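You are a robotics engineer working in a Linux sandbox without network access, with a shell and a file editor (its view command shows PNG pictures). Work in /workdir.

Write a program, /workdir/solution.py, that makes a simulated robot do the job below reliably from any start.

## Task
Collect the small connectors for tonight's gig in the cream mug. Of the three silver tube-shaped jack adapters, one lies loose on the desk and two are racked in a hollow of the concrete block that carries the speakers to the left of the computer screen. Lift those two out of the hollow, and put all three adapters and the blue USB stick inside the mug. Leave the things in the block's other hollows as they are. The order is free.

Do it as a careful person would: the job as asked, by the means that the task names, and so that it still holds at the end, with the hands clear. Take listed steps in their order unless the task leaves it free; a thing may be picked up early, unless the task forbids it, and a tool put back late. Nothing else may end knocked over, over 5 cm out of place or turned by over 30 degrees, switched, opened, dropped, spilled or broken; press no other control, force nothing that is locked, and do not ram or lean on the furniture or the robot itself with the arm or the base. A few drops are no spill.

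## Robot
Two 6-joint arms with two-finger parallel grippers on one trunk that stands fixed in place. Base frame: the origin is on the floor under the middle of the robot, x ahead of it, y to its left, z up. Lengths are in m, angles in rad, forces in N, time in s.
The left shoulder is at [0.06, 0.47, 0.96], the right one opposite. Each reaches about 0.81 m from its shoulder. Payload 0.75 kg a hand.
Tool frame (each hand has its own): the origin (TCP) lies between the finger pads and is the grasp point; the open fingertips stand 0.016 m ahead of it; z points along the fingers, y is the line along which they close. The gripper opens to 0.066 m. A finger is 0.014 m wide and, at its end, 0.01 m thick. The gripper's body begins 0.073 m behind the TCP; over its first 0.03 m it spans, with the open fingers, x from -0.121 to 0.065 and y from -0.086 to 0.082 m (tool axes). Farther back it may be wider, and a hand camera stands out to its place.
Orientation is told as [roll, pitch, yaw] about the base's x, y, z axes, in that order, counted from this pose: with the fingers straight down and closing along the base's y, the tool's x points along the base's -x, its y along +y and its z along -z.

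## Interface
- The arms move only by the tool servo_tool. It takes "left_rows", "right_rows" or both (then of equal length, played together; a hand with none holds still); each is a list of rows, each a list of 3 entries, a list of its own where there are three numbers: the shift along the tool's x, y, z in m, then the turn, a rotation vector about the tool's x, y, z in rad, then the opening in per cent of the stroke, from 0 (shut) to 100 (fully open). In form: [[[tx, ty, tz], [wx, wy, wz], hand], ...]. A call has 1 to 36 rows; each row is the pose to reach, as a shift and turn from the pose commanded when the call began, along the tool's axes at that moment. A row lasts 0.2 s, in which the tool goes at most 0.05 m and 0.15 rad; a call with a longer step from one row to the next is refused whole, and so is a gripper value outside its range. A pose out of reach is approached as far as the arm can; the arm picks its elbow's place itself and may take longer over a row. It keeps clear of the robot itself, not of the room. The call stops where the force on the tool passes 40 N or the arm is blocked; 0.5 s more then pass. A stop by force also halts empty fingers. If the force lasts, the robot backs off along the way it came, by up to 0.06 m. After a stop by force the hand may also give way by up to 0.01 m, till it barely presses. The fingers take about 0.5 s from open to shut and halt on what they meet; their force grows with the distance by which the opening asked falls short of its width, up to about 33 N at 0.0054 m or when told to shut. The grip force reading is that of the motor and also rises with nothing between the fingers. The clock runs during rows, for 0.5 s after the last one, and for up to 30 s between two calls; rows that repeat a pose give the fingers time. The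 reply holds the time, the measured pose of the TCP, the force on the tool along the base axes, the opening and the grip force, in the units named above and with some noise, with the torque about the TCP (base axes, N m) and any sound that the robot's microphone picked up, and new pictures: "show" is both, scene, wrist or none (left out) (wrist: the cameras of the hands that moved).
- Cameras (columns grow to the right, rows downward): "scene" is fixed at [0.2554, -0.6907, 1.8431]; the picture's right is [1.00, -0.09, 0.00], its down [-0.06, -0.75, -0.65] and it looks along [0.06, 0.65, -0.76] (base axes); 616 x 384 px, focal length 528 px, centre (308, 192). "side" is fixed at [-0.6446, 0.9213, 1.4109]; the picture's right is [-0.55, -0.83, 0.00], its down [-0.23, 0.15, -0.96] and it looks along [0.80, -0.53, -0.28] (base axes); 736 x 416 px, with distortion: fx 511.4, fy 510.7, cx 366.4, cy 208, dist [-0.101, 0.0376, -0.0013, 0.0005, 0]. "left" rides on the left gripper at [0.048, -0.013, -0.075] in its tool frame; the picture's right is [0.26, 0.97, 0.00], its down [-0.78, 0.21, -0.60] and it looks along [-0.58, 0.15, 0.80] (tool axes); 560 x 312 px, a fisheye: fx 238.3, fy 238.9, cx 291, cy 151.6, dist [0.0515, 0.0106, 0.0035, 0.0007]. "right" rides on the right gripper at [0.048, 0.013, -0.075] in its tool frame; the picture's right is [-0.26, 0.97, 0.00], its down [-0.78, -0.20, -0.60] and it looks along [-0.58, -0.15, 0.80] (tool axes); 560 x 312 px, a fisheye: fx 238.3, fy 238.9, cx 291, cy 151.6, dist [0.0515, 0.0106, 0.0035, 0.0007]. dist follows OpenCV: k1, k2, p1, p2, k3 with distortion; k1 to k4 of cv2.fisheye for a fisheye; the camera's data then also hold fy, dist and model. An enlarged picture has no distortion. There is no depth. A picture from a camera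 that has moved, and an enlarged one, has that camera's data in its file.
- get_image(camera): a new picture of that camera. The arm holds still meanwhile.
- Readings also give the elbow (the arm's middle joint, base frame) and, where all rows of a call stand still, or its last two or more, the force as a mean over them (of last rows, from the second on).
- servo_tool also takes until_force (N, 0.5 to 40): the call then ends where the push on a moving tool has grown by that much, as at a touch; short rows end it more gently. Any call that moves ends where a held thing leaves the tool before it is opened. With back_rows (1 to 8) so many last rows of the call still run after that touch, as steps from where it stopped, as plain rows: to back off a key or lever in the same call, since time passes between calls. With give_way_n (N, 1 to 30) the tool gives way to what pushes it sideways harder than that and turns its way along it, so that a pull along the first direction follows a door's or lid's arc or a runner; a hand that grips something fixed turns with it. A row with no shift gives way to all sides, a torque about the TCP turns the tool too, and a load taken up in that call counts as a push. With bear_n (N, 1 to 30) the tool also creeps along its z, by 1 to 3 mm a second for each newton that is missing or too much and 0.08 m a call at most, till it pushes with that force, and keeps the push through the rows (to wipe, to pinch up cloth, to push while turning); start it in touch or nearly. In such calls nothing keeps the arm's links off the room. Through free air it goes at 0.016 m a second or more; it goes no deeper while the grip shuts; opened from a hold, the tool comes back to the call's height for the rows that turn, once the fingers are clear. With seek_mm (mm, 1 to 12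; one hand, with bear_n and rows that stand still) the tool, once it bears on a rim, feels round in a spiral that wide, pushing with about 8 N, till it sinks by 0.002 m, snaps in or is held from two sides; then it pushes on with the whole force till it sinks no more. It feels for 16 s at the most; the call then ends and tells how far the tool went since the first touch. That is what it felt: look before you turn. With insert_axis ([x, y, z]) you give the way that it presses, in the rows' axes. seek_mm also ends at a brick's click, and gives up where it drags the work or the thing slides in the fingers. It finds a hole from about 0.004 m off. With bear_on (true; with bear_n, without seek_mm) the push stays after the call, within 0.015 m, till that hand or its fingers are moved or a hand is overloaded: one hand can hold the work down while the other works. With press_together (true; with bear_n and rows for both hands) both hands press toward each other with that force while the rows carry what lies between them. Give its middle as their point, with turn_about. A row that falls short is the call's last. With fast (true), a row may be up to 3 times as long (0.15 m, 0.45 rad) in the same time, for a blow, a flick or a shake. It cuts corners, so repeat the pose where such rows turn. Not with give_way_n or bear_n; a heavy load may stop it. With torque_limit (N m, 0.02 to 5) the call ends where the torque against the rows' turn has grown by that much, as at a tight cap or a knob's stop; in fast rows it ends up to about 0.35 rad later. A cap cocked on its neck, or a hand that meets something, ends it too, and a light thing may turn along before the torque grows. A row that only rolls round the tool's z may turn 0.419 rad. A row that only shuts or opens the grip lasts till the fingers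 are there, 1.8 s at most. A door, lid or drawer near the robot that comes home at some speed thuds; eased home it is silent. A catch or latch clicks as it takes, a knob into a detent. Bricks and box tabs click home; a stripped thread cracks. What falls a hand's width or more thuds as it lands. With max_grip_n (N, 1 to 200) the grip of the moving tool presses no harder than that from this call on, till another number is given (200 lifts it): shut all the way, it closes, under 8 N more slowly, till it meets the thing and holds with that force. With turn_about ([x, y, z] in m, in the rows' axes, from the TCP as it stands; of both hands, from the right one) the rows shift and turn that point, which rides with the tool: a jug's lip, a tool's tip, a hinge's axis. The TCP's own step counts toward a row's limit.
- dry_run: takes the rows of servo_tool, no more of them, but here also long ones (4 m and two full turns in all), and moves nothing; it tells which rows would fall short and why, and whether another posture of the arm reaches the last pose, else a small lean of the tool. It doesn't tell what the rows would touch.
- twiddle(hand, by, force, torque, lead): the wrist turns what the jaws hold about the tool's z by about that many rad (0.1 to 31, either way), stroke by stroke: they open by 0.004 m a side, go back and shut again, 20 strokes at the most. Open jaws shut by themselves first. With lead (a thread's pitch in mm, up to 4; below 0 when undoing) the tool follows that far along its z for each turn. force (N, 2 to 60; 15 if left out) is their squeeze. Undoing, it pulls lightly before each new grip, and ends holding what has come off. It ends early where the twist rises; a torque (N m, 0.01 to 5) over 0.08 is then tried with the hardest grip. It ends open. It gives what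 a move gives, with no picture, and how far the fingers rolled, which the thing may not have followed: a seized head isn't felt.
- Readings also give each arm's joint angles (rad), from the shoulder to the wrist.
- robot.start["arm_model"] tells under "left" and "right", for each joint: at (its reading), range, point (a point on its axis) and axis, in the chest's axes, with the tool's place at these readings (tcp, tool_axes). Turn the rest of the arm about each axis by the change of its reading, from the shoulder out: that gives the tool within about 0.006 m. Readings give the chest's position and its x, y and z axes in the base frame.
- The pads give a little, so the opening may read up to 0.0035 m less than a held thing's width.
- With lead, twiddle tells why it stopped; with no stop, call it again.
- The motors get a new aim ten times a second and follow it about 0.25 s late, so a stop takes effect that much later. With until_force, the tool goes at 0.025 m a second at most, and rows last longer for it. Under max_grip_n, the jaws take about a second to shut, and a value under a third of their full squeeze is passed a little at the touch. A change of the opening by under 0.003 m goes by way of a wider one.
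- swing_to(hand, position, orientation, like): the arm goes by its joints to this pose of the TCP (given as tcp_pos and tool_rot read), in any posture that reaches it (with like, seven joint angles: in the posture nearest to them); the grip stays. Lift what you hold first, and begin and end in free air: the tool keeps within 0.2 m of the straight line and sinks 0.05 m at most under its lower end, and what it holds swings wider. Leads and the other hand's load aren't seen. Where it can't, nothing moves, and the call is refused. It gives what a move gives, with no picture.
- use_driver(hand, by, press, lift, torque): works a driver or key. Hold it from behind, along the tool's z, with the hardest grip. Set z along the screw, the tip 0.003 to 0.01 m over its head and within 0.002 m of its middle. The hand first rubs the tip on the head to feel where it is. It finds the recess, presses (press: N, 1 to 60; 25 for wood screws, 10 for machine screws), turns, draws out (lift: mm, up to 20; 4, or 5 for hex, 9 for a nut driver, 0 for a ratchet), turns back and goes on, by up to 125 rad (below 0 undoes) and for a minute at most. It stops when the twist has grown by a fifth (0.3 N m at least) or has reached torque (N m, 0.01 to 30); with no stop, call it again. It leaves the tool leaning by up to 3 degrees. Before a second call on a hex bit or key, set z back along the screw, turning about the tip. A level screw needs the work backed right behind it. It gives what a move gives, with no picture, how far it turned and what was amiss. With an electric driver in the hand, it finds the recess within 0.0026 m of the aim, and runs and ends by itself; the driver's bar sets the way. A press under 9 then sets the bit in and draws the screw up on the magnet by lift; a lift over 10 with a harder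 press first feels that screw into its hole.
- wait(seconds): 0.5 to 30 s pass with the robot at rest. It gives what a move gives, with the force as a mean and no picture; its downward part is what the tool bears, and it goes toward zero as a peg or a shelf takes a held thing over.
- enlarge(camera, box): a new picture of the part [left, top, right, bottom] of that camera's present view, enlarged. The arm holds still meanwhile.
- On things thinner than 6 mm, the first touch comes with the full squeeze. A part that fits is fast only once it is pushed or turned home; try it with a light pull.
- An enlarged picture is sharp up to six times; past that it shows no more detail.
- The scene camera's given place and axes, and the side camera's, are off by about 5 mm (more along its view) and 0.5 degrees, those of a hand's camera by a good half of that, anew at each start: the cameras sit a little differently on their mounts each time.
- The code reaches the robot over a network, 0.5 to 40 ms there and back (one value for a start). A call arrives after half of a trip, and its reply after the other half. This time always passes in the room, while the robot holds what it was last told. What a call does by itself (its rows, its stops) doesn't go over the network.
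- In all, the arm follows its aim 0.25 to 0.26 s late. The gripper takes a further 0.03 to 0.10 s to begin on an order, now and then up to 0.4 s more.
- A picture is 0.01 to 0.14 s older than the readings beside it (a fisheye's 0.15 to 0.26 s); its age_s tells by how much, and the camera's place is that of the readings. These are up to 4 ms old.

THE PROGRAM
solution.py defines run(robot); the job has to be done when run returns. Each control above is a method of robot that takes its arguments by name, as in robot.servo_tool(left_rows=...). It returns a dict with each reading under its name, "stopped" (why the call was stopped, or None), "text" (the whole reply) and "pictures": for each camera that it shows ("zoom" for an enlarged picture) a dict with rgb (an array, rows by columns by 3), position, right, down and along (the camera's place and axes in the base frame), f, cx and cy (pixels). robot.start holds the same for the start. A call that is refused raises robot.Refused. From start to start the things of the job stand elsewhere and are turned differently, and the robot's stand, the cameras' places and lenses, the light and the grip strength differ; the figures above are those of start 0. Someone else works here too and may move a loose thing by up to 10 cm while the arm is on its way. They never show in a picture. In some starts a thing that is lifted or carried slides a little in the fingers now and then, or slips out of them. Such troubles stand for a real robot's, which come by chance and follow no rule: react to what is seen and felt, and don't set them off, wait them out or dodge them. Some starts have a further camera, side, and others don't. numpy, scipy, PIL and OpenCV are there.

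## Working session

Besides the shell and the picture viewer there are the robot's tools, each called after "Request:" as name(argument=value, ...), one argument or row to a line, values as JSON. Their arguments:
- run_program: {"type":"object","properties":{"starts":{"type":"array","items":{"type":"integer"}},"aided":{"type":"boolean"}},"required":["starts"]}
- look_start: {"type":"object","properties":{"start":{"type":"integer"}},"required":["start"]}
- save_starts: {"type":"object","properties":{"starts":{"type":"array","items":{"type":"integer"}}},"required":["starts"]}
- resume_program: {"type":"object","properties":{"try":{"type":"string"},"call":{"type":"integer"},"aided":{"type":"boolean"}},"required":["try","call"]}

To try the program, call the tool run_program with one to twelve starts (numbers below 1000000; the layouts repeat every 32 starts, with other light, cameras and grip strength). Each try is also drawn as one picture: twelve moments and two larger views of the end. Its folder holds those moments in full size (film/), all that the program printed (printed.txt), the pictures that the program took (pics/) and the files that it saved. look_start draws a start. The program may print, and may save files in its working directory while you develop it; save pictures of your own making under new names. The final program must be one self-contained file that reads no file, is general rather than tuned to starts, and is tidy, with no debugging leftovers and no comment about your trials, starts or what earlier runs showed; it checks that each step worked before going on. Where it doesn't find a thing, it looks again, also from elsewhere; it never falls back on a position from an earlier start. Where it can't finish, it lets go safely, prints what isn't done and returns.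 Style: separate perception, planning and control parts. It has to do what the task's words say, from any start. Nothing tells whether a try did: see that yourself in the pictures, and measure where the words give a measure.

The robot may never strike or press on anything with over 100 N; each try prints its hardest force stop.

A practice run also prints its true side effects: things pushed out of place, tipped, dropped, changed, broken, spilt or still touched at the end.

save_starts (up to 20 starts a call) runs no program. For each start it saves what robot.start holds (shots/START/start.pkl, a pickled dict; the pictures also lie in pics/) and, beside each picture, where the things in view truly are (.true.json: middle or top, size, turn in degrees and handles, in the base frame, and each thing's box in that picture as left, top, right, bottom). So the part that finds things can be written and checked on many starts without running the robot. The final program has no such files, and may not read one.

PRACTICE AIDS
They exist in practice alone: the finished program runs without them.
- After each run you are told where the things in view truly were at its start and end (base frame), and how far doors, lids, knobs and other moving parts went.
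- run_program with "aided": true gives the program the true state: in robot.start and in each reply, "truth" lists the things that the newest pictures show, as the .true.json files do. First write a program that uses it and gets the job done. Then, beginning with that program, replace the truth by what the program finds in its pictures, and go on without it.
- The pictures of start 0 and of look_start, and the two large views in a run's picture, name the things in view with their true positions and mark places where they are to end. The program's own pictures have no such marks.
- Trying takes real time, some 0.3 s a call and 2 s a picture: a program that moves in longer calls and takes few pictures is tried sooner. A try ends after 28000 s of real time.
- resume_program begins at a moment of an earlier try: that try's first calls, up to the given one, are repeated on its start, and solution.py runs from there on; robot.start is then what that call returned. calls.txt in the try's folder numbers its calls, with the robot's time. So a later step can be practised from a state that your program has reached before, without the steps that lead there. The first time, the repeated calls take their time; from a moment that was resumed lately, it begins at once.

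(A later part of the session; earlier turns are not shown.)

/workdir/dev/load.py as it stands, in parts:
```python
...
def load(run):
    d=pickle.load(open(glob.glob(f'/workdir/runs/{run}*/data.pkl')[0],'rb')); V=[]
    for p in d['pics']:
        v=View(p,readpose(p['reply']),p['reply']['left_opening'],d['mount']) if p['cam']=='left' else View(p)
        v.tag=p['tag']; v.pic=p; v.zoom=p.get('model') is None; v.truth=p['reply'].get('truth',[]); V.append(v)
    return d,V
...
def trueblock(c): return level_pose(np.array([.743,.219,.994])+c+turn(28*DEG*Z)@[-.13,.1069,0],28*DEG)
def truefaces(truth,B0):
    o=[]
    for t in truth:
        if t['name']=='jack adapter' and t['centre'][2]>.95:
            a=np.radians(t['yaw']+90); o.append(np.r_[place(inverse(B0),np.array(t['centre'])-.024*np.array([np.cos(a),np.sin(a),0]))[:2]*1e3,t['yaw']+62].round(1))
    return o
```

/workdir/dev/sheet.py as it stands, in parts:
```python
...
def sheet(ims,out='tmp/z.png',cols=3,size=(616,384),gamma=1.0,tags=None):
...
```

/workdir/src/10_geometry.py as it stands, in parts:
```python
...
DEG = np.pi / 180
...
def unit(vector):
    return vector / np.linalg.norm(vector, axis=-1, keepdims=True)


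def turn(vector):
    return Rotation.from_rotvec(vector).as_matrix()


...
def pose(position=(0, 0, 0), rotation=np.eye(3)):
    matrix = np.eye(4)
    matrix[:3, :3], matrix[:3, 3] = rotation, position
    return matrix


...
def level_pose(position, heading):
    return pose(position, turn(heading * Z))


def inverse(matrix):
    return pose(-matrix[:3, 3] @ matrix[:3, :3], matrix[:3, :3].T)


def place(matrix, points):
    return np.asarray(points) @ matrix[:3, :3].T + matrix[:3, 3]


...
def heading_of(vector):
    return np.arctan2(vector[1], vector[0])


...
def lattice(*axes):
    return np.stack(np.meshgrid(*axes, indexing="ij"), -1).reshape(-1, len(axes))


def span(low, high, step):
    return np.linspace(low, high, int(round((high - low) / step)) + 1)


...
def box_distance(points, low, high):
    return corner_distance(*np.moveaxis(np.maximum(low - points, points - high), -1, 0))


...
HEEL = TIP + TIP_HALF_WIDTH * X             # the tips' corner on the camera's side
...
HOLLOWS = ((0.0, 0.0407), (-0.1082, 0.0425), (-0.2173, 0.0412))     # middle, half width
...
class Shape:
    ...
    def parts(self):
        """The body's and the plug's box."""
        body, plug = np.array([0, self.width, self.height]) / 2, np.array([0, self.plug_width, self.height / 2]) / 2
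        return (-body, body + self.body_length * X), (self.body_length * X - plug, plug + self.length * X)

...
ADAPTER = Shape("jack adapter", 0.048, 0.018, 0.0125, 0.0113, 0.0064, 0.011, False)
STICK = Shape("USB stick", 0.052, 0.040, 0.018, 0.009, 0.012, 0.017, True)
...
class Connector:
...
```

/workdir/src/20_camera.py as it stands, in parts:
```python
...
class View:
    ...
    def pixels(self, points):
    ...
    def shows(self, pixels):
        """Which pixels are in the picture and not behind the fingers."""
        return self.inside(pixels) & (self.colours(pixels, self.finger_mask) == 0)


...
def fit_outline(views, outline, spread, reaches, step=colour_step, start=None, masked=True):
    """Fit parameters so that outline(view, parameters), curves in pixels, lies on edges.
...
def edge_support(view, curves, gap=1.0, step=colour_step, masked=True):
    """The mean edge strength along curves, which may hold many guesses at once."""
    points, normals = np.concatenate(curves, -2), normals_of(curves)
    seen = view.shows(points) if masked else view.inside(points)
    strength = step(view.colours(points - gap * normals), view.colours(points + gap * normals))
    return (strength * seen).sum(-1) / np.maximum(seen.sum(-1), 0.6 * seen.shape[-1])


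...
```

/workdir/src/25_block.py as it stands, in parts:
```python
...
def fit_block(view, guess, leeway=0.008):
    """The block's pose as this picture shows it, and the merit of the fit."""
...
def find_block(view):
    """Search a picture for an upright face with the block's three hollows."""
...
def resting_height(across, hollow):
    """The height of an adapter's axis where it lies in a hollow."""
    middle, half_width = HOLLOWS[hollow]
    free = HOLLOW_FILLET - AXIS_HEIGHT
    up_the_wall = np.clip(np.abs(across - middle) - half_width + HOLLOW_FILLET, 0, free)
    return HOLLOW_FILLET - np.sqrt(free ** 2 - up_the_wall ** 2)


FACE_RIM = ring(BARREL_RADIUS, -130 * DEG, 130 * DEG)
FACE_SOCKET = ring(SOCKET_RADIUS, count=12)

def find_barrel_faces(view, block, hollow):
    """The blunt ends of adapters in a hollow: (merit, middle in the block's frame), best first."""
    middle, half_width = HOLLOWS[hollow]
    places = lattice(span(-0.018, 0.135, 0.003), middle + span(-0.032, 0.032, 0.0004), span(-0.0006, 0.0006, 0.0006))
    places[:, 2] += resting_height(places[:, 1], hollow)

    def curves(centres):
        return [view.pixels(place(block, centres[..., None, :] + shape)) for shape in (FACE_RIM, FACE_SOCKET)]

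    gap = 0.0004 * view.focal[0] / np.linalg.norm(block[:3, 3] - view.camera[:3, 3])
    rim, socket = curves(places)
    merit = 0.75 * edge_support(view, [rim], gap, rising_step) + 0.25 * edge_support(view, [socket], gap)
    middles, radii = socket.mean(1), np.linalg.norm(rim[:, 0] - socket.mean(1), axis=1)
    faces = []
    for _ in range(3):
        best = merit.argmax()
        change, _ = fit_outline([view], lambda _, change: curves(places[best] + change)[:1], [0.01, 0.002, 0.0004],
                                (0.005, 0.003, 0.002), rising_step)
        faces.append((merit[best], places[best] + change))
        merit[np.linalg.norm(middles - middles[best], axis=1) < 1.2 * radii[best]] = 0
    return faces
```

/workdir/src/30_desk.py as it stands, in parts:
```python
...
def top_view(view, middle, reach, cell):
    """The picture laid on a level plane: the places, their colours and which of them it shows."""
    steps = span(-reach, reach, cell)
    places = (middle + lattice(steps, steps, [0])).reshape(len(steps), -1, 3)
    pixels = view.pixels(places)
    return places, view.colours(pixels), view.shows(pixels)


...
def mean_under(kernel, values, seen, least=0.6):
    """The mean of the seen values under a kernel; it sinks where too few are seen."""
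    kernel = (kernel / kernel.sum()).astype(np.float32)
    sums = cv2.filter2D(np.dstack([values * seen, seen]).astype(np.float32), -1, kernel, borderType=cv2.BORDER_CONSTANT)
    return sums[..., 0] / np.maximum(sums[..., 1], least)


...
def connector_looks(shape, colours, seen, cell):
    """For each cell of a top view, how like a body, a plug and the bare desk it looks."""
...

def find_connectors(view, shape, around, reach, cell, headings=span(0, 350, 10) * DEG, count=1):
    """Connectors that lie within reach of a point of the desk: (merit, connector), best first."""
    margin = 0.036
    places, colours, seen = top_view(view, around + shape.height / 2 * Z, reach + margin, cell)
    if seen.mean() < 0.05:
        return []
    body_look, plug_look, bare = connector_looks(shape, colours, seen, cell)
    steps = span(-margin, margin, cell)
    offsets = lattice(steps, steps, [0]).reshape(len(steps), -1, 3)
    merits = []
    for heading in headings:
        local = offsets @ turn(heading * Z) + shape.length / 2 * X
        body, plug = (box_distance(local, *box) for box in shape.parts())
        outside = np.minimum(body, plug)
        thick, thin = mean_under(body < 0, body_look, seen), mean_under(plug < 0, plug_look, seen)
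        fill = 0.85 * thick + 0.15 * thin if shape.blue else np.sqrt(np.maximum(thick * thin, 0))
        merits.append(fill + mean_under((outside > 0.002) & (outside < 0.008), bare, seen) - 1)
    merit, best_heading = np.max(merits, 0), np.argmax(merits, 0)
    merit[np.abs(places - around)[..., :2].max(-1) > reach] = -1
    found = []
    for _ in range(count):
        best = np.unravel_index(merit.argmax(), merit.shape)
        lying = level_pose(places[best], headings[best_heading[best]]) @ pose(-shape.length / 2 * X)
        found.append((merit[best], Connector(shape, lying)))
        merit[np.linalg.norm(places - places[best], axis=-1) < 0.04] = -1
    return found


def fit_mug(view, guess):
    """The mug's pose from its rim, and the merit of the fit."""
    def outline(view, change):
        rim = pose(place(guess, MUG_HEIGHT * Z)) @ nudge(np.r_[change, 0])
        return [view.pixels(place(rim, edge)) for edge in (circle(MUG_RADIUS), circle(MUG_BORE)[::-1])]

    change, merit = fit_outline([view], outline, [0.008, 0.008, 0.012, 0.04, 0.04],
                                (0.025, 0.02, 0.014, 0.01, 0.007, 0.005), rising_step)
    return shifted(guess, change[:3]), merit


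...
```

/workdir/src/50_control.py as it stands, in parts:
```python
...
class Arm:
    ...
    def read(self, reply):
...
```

View /workdir/tmp/z.png

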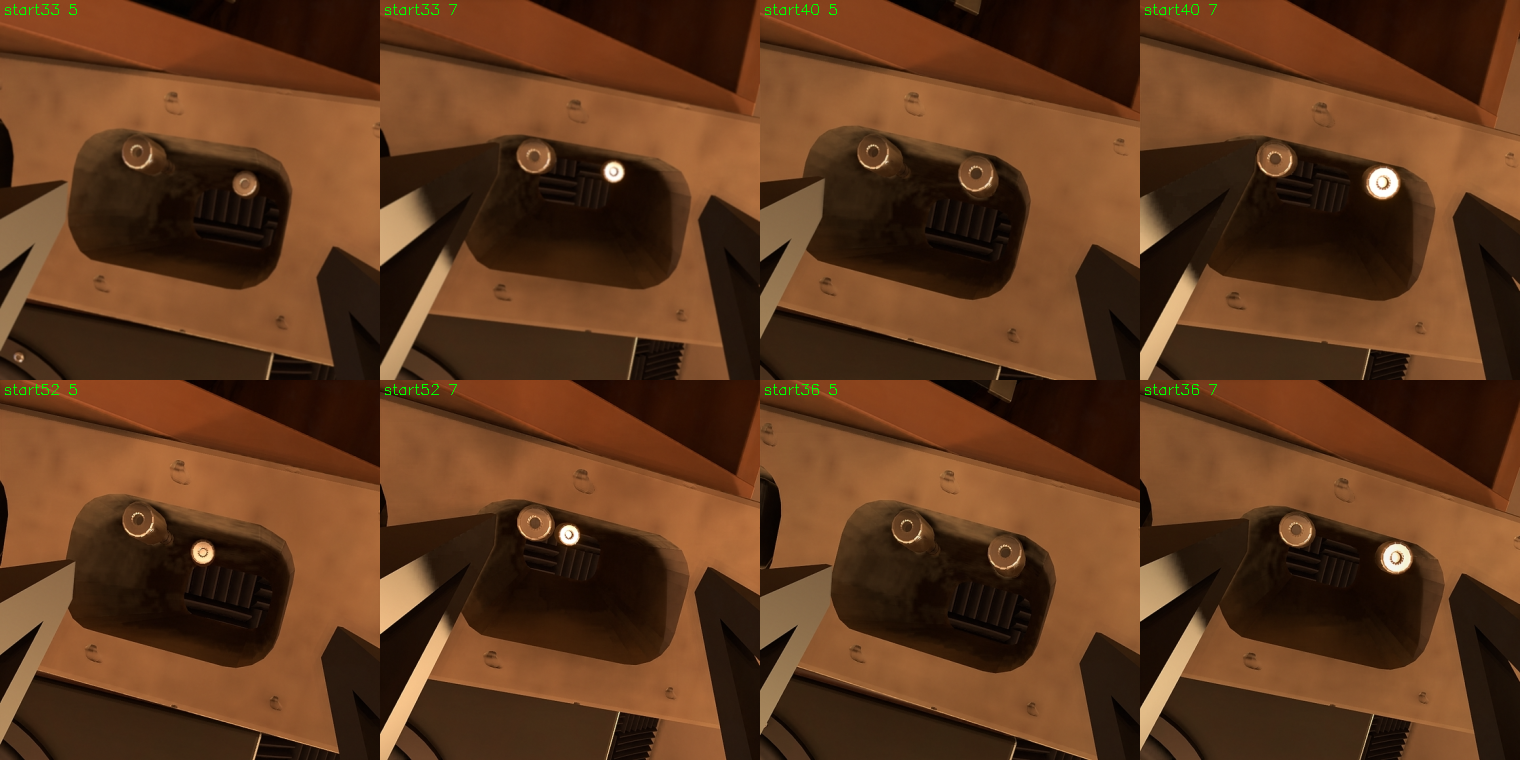

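```bash
cd /workdir; python3 - <<'E'
s=open('src/25_block.py').read()
i=s.index('def find_barrel_faces')
s=s[:i]+'''def find_barrel_faces(views, hollow):
    """The blunt ends of adapters in a hollow: (merit, middle in the block's frame), best first.

    Each view carries the block's pose as it showed from there.
    """
    places = lattice(span(-0.018, 0.135, 0.002), HOLLOWS[hollow][0] + span(-0.032, 0.032, 0.0005),
                     span(-0.0006, 0.0006, 0.0006))
    places[:, 2] += resting_height(places[:, 1], hollow)

    def curves(view, centres):
        return [view.pixels(place(view.block, centres[..., None, :] + shape)) for shape in (FACE_RIM, FACE_SOCKET)]

    supports, discs = [], []
    for view in views:
        gap = 0.0005 * view.focal[0] / np.linalg.norm(view.block[:3, 3] - view.camera[:3, 3])
        rim, socket = curves(view, places)
        supports.append(0.75 * edge_support(view, [rim], gap, rising_step) + 0.25 * edge_support(view, [socket], gap))
        discs.append((socket.mean(1), np.linalg.norm(rim[:, 0] - socket.mean(1), axis=1)))
    supports, faces = np.array(supports), []
    for _ in range(3):
        merit = supports.mean(0)
        best = merit.argmax()
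        change, _ = fit_outline(views, lambda view, change: curves(view, places[best] + change)[:1],
                                [0.01, 0.002, 0.0004], (0.005, 0.003, 0.002), rising_step)
        faces.append((merit[best], places[best] + change))
        for support, (middles, radii) in zip(supports, discs):
            support[np.linalg.norm(middles - middles[best], axis=1) < 0.8 * radii[best]] = 0
    return faces
'''
open('src/25_block.py','w').write(s)
E
cat > tmp/a.py <<'E'
exec(open('/workdir/dev/load.py').read())
for r in ('011_start33','011_start40','011_start52','011_start36'):
    d,V=load(r); B0=trueblock(d['offset']) if 'offset' in d else None
    B,m=find_block(V[0])
    for i in (2,4,6):
        B,m=fit_block(V[i],B,.03); V[i+1].block=B; H=inverse(B)@V[i].hand
        print(r,i,round(m,2),'cam',(place(inverse(B),V[i].camera[:3,3])*1e3).round(),'heel',(place(H,HEEL)*1e3).round(),'f',V[i+1].focal[0].round())
    if B0 is not None: print(' true',truefaces(V[7].truth,B0))
    for S in ((5,),(7,),(3,5),(5,7),(3,5,7)):
        t=time.time(); F=find_barrel_faces([V[i] for i in S],0)
        print('  ',S,' '.join('%.2f[%.1f %.1f %.1f]'%(m,*(p*1e3)) for m,p in F),round(time.time()-t,1))
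E
python3 tmp/a.py
```

```text
011_start33 2 0.88 cam [-171.   -7.   38.] heel [-70.   4.  34.] f 674.0
011_start33 4 0.9 cam [-150.   36.   26.] heel [-50.  21.  25.] f 610.0
011_start33 6 0.89 cam [-119.   -3.    8.] heel [-18.   7.   7.] f 487.0
 true [array([69.3, 17.5,  1. ]), array([  6.7, -19.8,   2. ])]
   (5,) 0.69[65.6 18.4 6.3] 0.64[9.4 -20.3 6.5] 0.38[127.0 17.1 5.0] 0.7
   (7,) 0.69[57.6 16.8 6.3] 0.62[-9.9 -17.3 6.4] 0.42[131.9 -24.9 6.2] 0.6
   (3, 5) 0.62[7.8 -19.6 6.4] 0.41[8.1 21.0 6.2] 0.38[65.9 18.4 6.3] 1.2
   (5, 7) 0.68[66.2 18.4 6.2] 0.50[8.7 -20.1 6.6] 0.36[129.4 17.6 5.0] 1.2
   (3, 5, 7) 0.55[7.6 -19.6 6.4] 0.48[66.9 18.3 6.2] 0.29[8.1 21.1 6.1] 1.8
011_start40 2 0.93 cam [-163.  -10.   33.] heel [-65.   7.  26.] f 663.0
011_start40 4 0.94 cam [-144.   34.   28.] heel [-45.  24.  23.] f 608.0
011_start40 6 0.96 cam [-112.   -4.    7.] heel [-14.  10.   3.] f 476.0
 true [array([ 2.8, 18.8,  4. ]), array([  6.7, -19.8,   2. ])]
   (5,) 0.67[10.5 -20.6 6.5] 0.63[5.8 19.3 6.6] 0.44[42.9 18.3 6.1] 0.6
   (7,) 0.72[-0.3 19.4 6.5] 0.66[-3.9 -17.4 6.4] 0.47[111.6 32.0 9.1] 0.6
   (3, 5) 0.63[3.8 19.6 6.5] 0.58[8.4 -19.8 6.3] 0.31[36.4 20.5 6.3] 1.2
   (5, 7) 0.60[5.2 19.6 6.5] 0.47[9.9 -20.3 6.5] 0.34[43.3 19.3 6.1] 1.1
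   (3, 5, 7) 0.61[3.6 19.6 6.6] 0.54[7.7 -19.5 6.5] 0.29[48.9 20.9 5.2] 1.7
011_start52 2 0.97 cam [-172.  -13.   38.] heel [-68.   2.  35.] f 683.0
011_start52 4 0.95 cam [-152.   32.   28.] heel [-48.  20.  26.] f 629.0
011_start52 6 0.96 cam [-123.  -11.   11.] heel [-19.   4.   7.] f 507.0
 true [array([75.1, -4.8, -7. ]), array([  6.7, -19.8,   2. ])]
   (5,) 0.76[89.6 -6.1 4.9] 0.68[10.1 -20.5 6.4] 0.39[134.3 -12.5 6.2] 0.6
   (7,) 0.77[4.8 -19.7 6.3] 0.76[88.0 -3.6 5.6] 0.47[15.5 -8.7 6.2] 0.6
   (3, 5) 0.63[7.6 -19.7 6.4] 0.45[88.4 -5.9 5.0] 0.40[7.1 21.0 6.2] 1.1
   (5, 7) 0.75[76.3 -4.4 5.8] 0.66[8.2 -19.9 6.4] 0.35[121.8 -8.5 6.3] 1.0
   (3, 5, 7) 0.65[7.7 -19.7 6.4] 0.54[79.5 -4.2 6.0] 0.28[7.3 21.0 6.2] 1.7
011_start36 2 0.95 cam [-168.  -11.   39.] heel [-69.   2.  33.] f 658.0
011_start36 4 0.92 cam [-149.   33.   33.] heel [-50.  19.  28.] f 594.0
011_start36 6 0.95 cam [-120.  -10.   11.] heel [-22.   2.   7.] f 480.0
 true [array([ 2.8, 18.8,  4. ]), array([  6.7, -19.8,   2. ])]
   (5,) 0.69[5.0 19.3 6.5] 0.65[10.5 -20.5 6.3] 0.43[49.0 18.2 5.0] 0.6
   (7,) 0.74[5.2 -19.5 6.4] 0.73[5.8 20.1 6.5] 0.45[137.7 -20.4 5.6] 0.6
   (3, 5) 0.63[7.9 -19.6 6.6] 0.62[3.6 19.5 6.7] 0.33[32.1 20.8 6.4] 1.1
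   (5, 7) 0.67[3.8 19.6 6.4] 0.66[8.4 -19.8 6.5] 0.34[39.0 20.1 6.2] 1.0
   (3, 5, 7) 0.66[8.0 -19.6 6.5] 0.64[3.6 19.5 6.6] 0.30[37.3 18.9 6.3] 1.6
```

```bash
cd /workdir; cp src/30_desk.py tmp/30_old.py; python3 - <<'E'
s=open('src/30_desk.py').read()
i=s.index('def find_connectors'); j=s.index('def fit_mug')
s=s[:i]+'''def find_connectors(view, shape, around, reach, cell, headings=span(0, 350, 10) * DEG, count=1):
    """Connectors that lie within reach of a point of the desk: (merit, connector), best first."""
    margin, middle = 0.044, around + shape.height / 2 * Z
    places, colours, seen = top_view(view, middle, reach + margin, cell)
    if seen.mean() < 0.05:
        return []
    body_look, plug_look, bare = connector_looks(shape, colours, seen, cell)
    steps, sight = span(-margin, margin, cell), middle - view.camera[:3, 3]
    rays = lattice(steps, steps, [0]).reshape(len(steps), -1, 1, 3) + np.outer(span(-0.3, 0.3, 0.15) * shape.height, sight / sight[2])
    merits = []
    for heading in headings:
        local = rays @ turn(heading * Z) + shape.length / 2 * X
        body, plug = (box_distance(local, *box).min(-1) for box in shape.parts())
        thick, thin = mean_under(body < 0, body_look, seen), mean_under((plug < 0) & (body > 0), plug_look, seen)
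        fill = 0.85 * thick + 0.15 * thin if shape.blue else np.sqrt(np.maximum(thick * thin, 0))
        outside, (along, across, _) = np.minimum(body, plug), np.moveaxis(local[:, :, 2], -1, 0)
        sides = (along < 0, along > shape.length, across > 0, across < 0)
        taken = [mean_under((outside > 0.002) & (outside < 0.008) & side, 1 - bare, seen, 0.3) for side in sides]
        merits.append(fill - 0.5 * np.mean(taken[2:], 0) - 0.5 * np.max(taken, 0))
    merit, best_heading = np.max(merits, 0), np.argmax(merits, 0)
    merit[np.abs(places - around)[..., :2].max(-1) > reach] = -1
    found = []
    for _ in range(count):
        best = np.unravel_index(merit.argmax(), merit.shape)
        lying = level_pose(places[best], headings[best_heading[best]]) @ pose(-shape.length / 2 * X)
        found.append((merit[best], Connector(shape, lying)))
        merit[np.linalg.norm(places - places[best], axis=-1) < 0.04] = -1
    return found


'''+s[j:]
open('src/30_desk.py','w').write(s)
E
cat > tmp/b.py <<'E'
exec(open('/workdir/dev/load.py').read())
for r in ('011_start33','011_start40','011_start52','011_start36'):
    d,V=load(r); c=d['offset']
    for i,v in enumerate(V):
        if i<8 or v.hand is None: continue
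        out=[]
        for sh,p0 in ((ADAPTER,[.424,.13,.8]),(STICK,[.496,.07,.8])):
            p=c+p0
            if not v.shows(v.pixels(p[None]))[0]: out.append('%-34s'%'-'); continue
            F=find_connectors(v,sh,c+[.43,.06,.8] if not v.zoom else p,.15 if not v.zoom else .04,.0015 if not v.zoom else .001,count=4)
            T=[(m,k) for m,k in F if np.linalg.norm(k.middle()-p)<.035]; N=[m for m,k in F if np.linalg.norm(k.middle()-p)>=.035]
            out.append('%-34s'%(('%.2f h%4.0f e%s'%(T[0][0],heading_of(T[0][1].pose[:3,0])/DEG,((T[0][1].middle()-p)[:2]*1e3).round()) if T else 'MISS')+' f%.2f'%max(N+[0])))
        s=c+[.45,.1,.8]-v.camera[:3,3]
        print(r[9:],i,'z' if v.zoom else 'w','d%.2f e%2.0f'%(np.linalg.norm(s),np.arcsin(-unit(s)[2])/DEG),*out)
E
python3 tmp/b.py
```

```text
33 8 w d0.31 e68 0.64 h   0 e[-1.  9.] f0.17        0.67 h  10 e[ 4. 16.] f0.08       
33 9 z d0.31 e68 0.68 h  10 e[-1.  7.] f0.00        0.78 h   0 e[ 2. 15.] f0.00       
33 10 w d0.30 e61 -                                  0.70 h   0 e[-7. 15.] f0.07       
33 11 z d0.30 e61 -                                  0.67 h-170 e[-17.  14.] f0.00     
33 12 w d0.28 e49 0.64 h   0 e[4. 7.] f0.04          0.68 h 180 e[ 4. 12.] f0.07       
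33 13 z d0.28 e49 0.62 h   0 e[3. 7.] f0.00          -                                 
33 14 w d0.23 e45 0.61 h  10 e[4. 7.] f0.05          -                                 
33 15 z d0.23 e45 0.62 h   0 e[3. 6.] f0.00          -                                 
33 16 w d0.23 e63 -                                  0.72 h  10 e[2. 7.] f0.08         
33 17 z d0.23 e63 -                                  0.79 h   0 e[3. 6.] f0.02         
33 18 w d0.18 e62 -                                  0.74 h   0 e[4. 4.] f0.08         
33 19 z d0.18 e62 -                                  0.78 h  10 e[2. 4.] f0.02         
33 20 w d0.33 e62 0.67 h   0 e[-10.  15.] f0.58      0.68 h   0 e[-2. 21.] f0.07       
40 8 w d0.30 e69 0.67 h   0 e[7. 1.] f0.07          0.71 h   0 e[8. 1.] f0.07         
40 9 z d0.30 e69 0.77 h   0 e[6. 1.] f0.00          0.89 h   0 e[8. 1.] f0.01         
40 10 w d0.29 e68 -                                  0.73 h   0 e[8. 3.] f0.06         
40 11 z d0.29 e68 -                                  0.83 h   0 e[7. 2.] f0.01         
40 12 w d0.28 e49 0.45 h -10 e[14. -3.] f0.05        0.49 h 180 e[ 1. -6.] f0.05       
40 13 z d0.28 e49 0.42 h -10 e[15. -4.] f0.20        -                                 
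40 14 w d0.23 e46 0.49 h   0 e[ 7. -5.] f0.28        -                                 
40 15 z d0.23 e46 0.58 h   0 e[ 6. -6.] f0.23        -                                 
40 16 w d0.23 e63 -                                  0.71 h   0 e[10. -3.] f0.05       
40 17 z d0.23 e63 -                                  0.84 h 180 e[-2. -3.] f0.02       
40 18 w d0.18 e62 -                                  0.74 h   0 e[ 5. -3.] f0.05       
40 19 z d0.18 e62 -                                  0.84 h   0 e[ 6. -3.] f0.01       
40 20 w d0.34 e58 0.74 h   0 e[11.  1.] f0.56        0.65 h 180 e[ 2. -0.] f0.09       
52 8 w d0.31 e68 0.65 h   0 e[-1.  3.] f0.05        0.68 h   0 e[1. 4.] f0.04         
52 9 z d0.31 e68 0.69 h   0 e[1. 3.] f0.00          0.86 h   0 e[1. 3.] f0.01         
52 10 w d0.31 e61 0.57 h   0 e[8. 4.] f0.07          0.69 h   0 e[4. 4.] f0.06         
52 11 z d0.31 e61 -                                  0.81 h   0 e[3. 3.] f0.01         
52 12 w d0.28 e49 0.59 h   0 e[1. 4.] f0.05          0.70 h 180 e[-7.  4.] f0.07       
52 13 z d0.28 e49 0.61 h   0 e[0. 3.] f0.00          -                                 
52 14 w d0.23 e45 0.58 h   0 e[-1.  3.] f0.10        -                                 
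52 15 z d0.23 e45 0.59 h   0 e[-1.  2.] f0.00        -                                 
52 16 w d0.23 e63 -                                  0.79 h   0 e[2. 3.] f0.08         
52 17 z d0.23 e63 -                                  0.84 h   0 e[2. 2.] f0.01         
52 18 w d0.18 e61 -                                  0.81 h   0 e[2. 3.] f0.06         
52 19 z d0.19 e61 -                                  0.79 h   0 e[1. 2.] f0.02         
52 20 w d0.32 e60 -                                  0.76 h   0 e[2. 4.] f0.06         
36 8 w d0.30 e68 0.59 h -10 e[1. 9.] f0.07          0.69 h   0 e[-2.  6.] f0.08       
36 9 z d0.30 e68 0.72 h   0 e[2. 7.] f0.00          0.84 h   0 e[-3.  6.] f0.01       
36 10 w d0.30 e65 -                                  0.70 h   0 e[4. 4.] f0.07         
36 11 z d0.30 e65 -                                  0.79 h   0 e[4. 4.] f0.02         
36 12 w d0.27 e49 0.68 h   0 e[1. 7.] f0.37          0.36 h -10 e[1. 4.] f0.07         
36 13 z d0.27 e49 0.63 h   0 e[0. 5.] f0.00          -                                 
36 14 w d0.23 e45 0.60 h   0 e[-1.  6.] f0.10        -                                 
36 15 z d0.23 e45 0.57 h   0 e[-1.  4.] f0.00        -                                 
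36 16 w d0.23 e64 -                                  0.73 h   0 e[2. 6.] f0.08         
36 17 z d0.23 e64 -                                  0.81 h   0 e[1. 5.] f0.02         
36 18 w d0.18 e62 -                                  0.73 h   0 e[2. 4.] f0.08         
36 19 z d0.18 e62 -                                  0.72 h   0 e[3. 5.] f0.02         
36 20 w d0.31 e67 0.49 h 180 e[7. 7.] f0.27          0.75 h   0 e[2. 6.] f0.07         
```

```bash
cd /workdir; cat > tmp/a.py <<'E'
exec(open('/workdir/dev/load.py').read())
ims=[];tags=[]
for r in ('011_start33','011_start40','011_start52','011_start36'):
    d,V=load(r); c=d['offset']
    for i in (9,11,17,19):
        v=V[i]; pl,col,seen=top_view(v,c+[.496,.075,.804],.045,.0003)
        ims.append(np.clip(col*1.3,0,255).astype(np.uint8)); tags.append(f'{r[9:]} {i}')
    v=V[9]; pl,col,seen=top_view(v,c+[.424,.135,.804],.045,.0003); ims.append(np.clip(col*1.3,0,255).astype(np.uint8)); tags.append('')
sheet(ims,cols=5,size=(260,260),tags=tags)
E
python3 tmp/a.py
```

```text
(no output)
```

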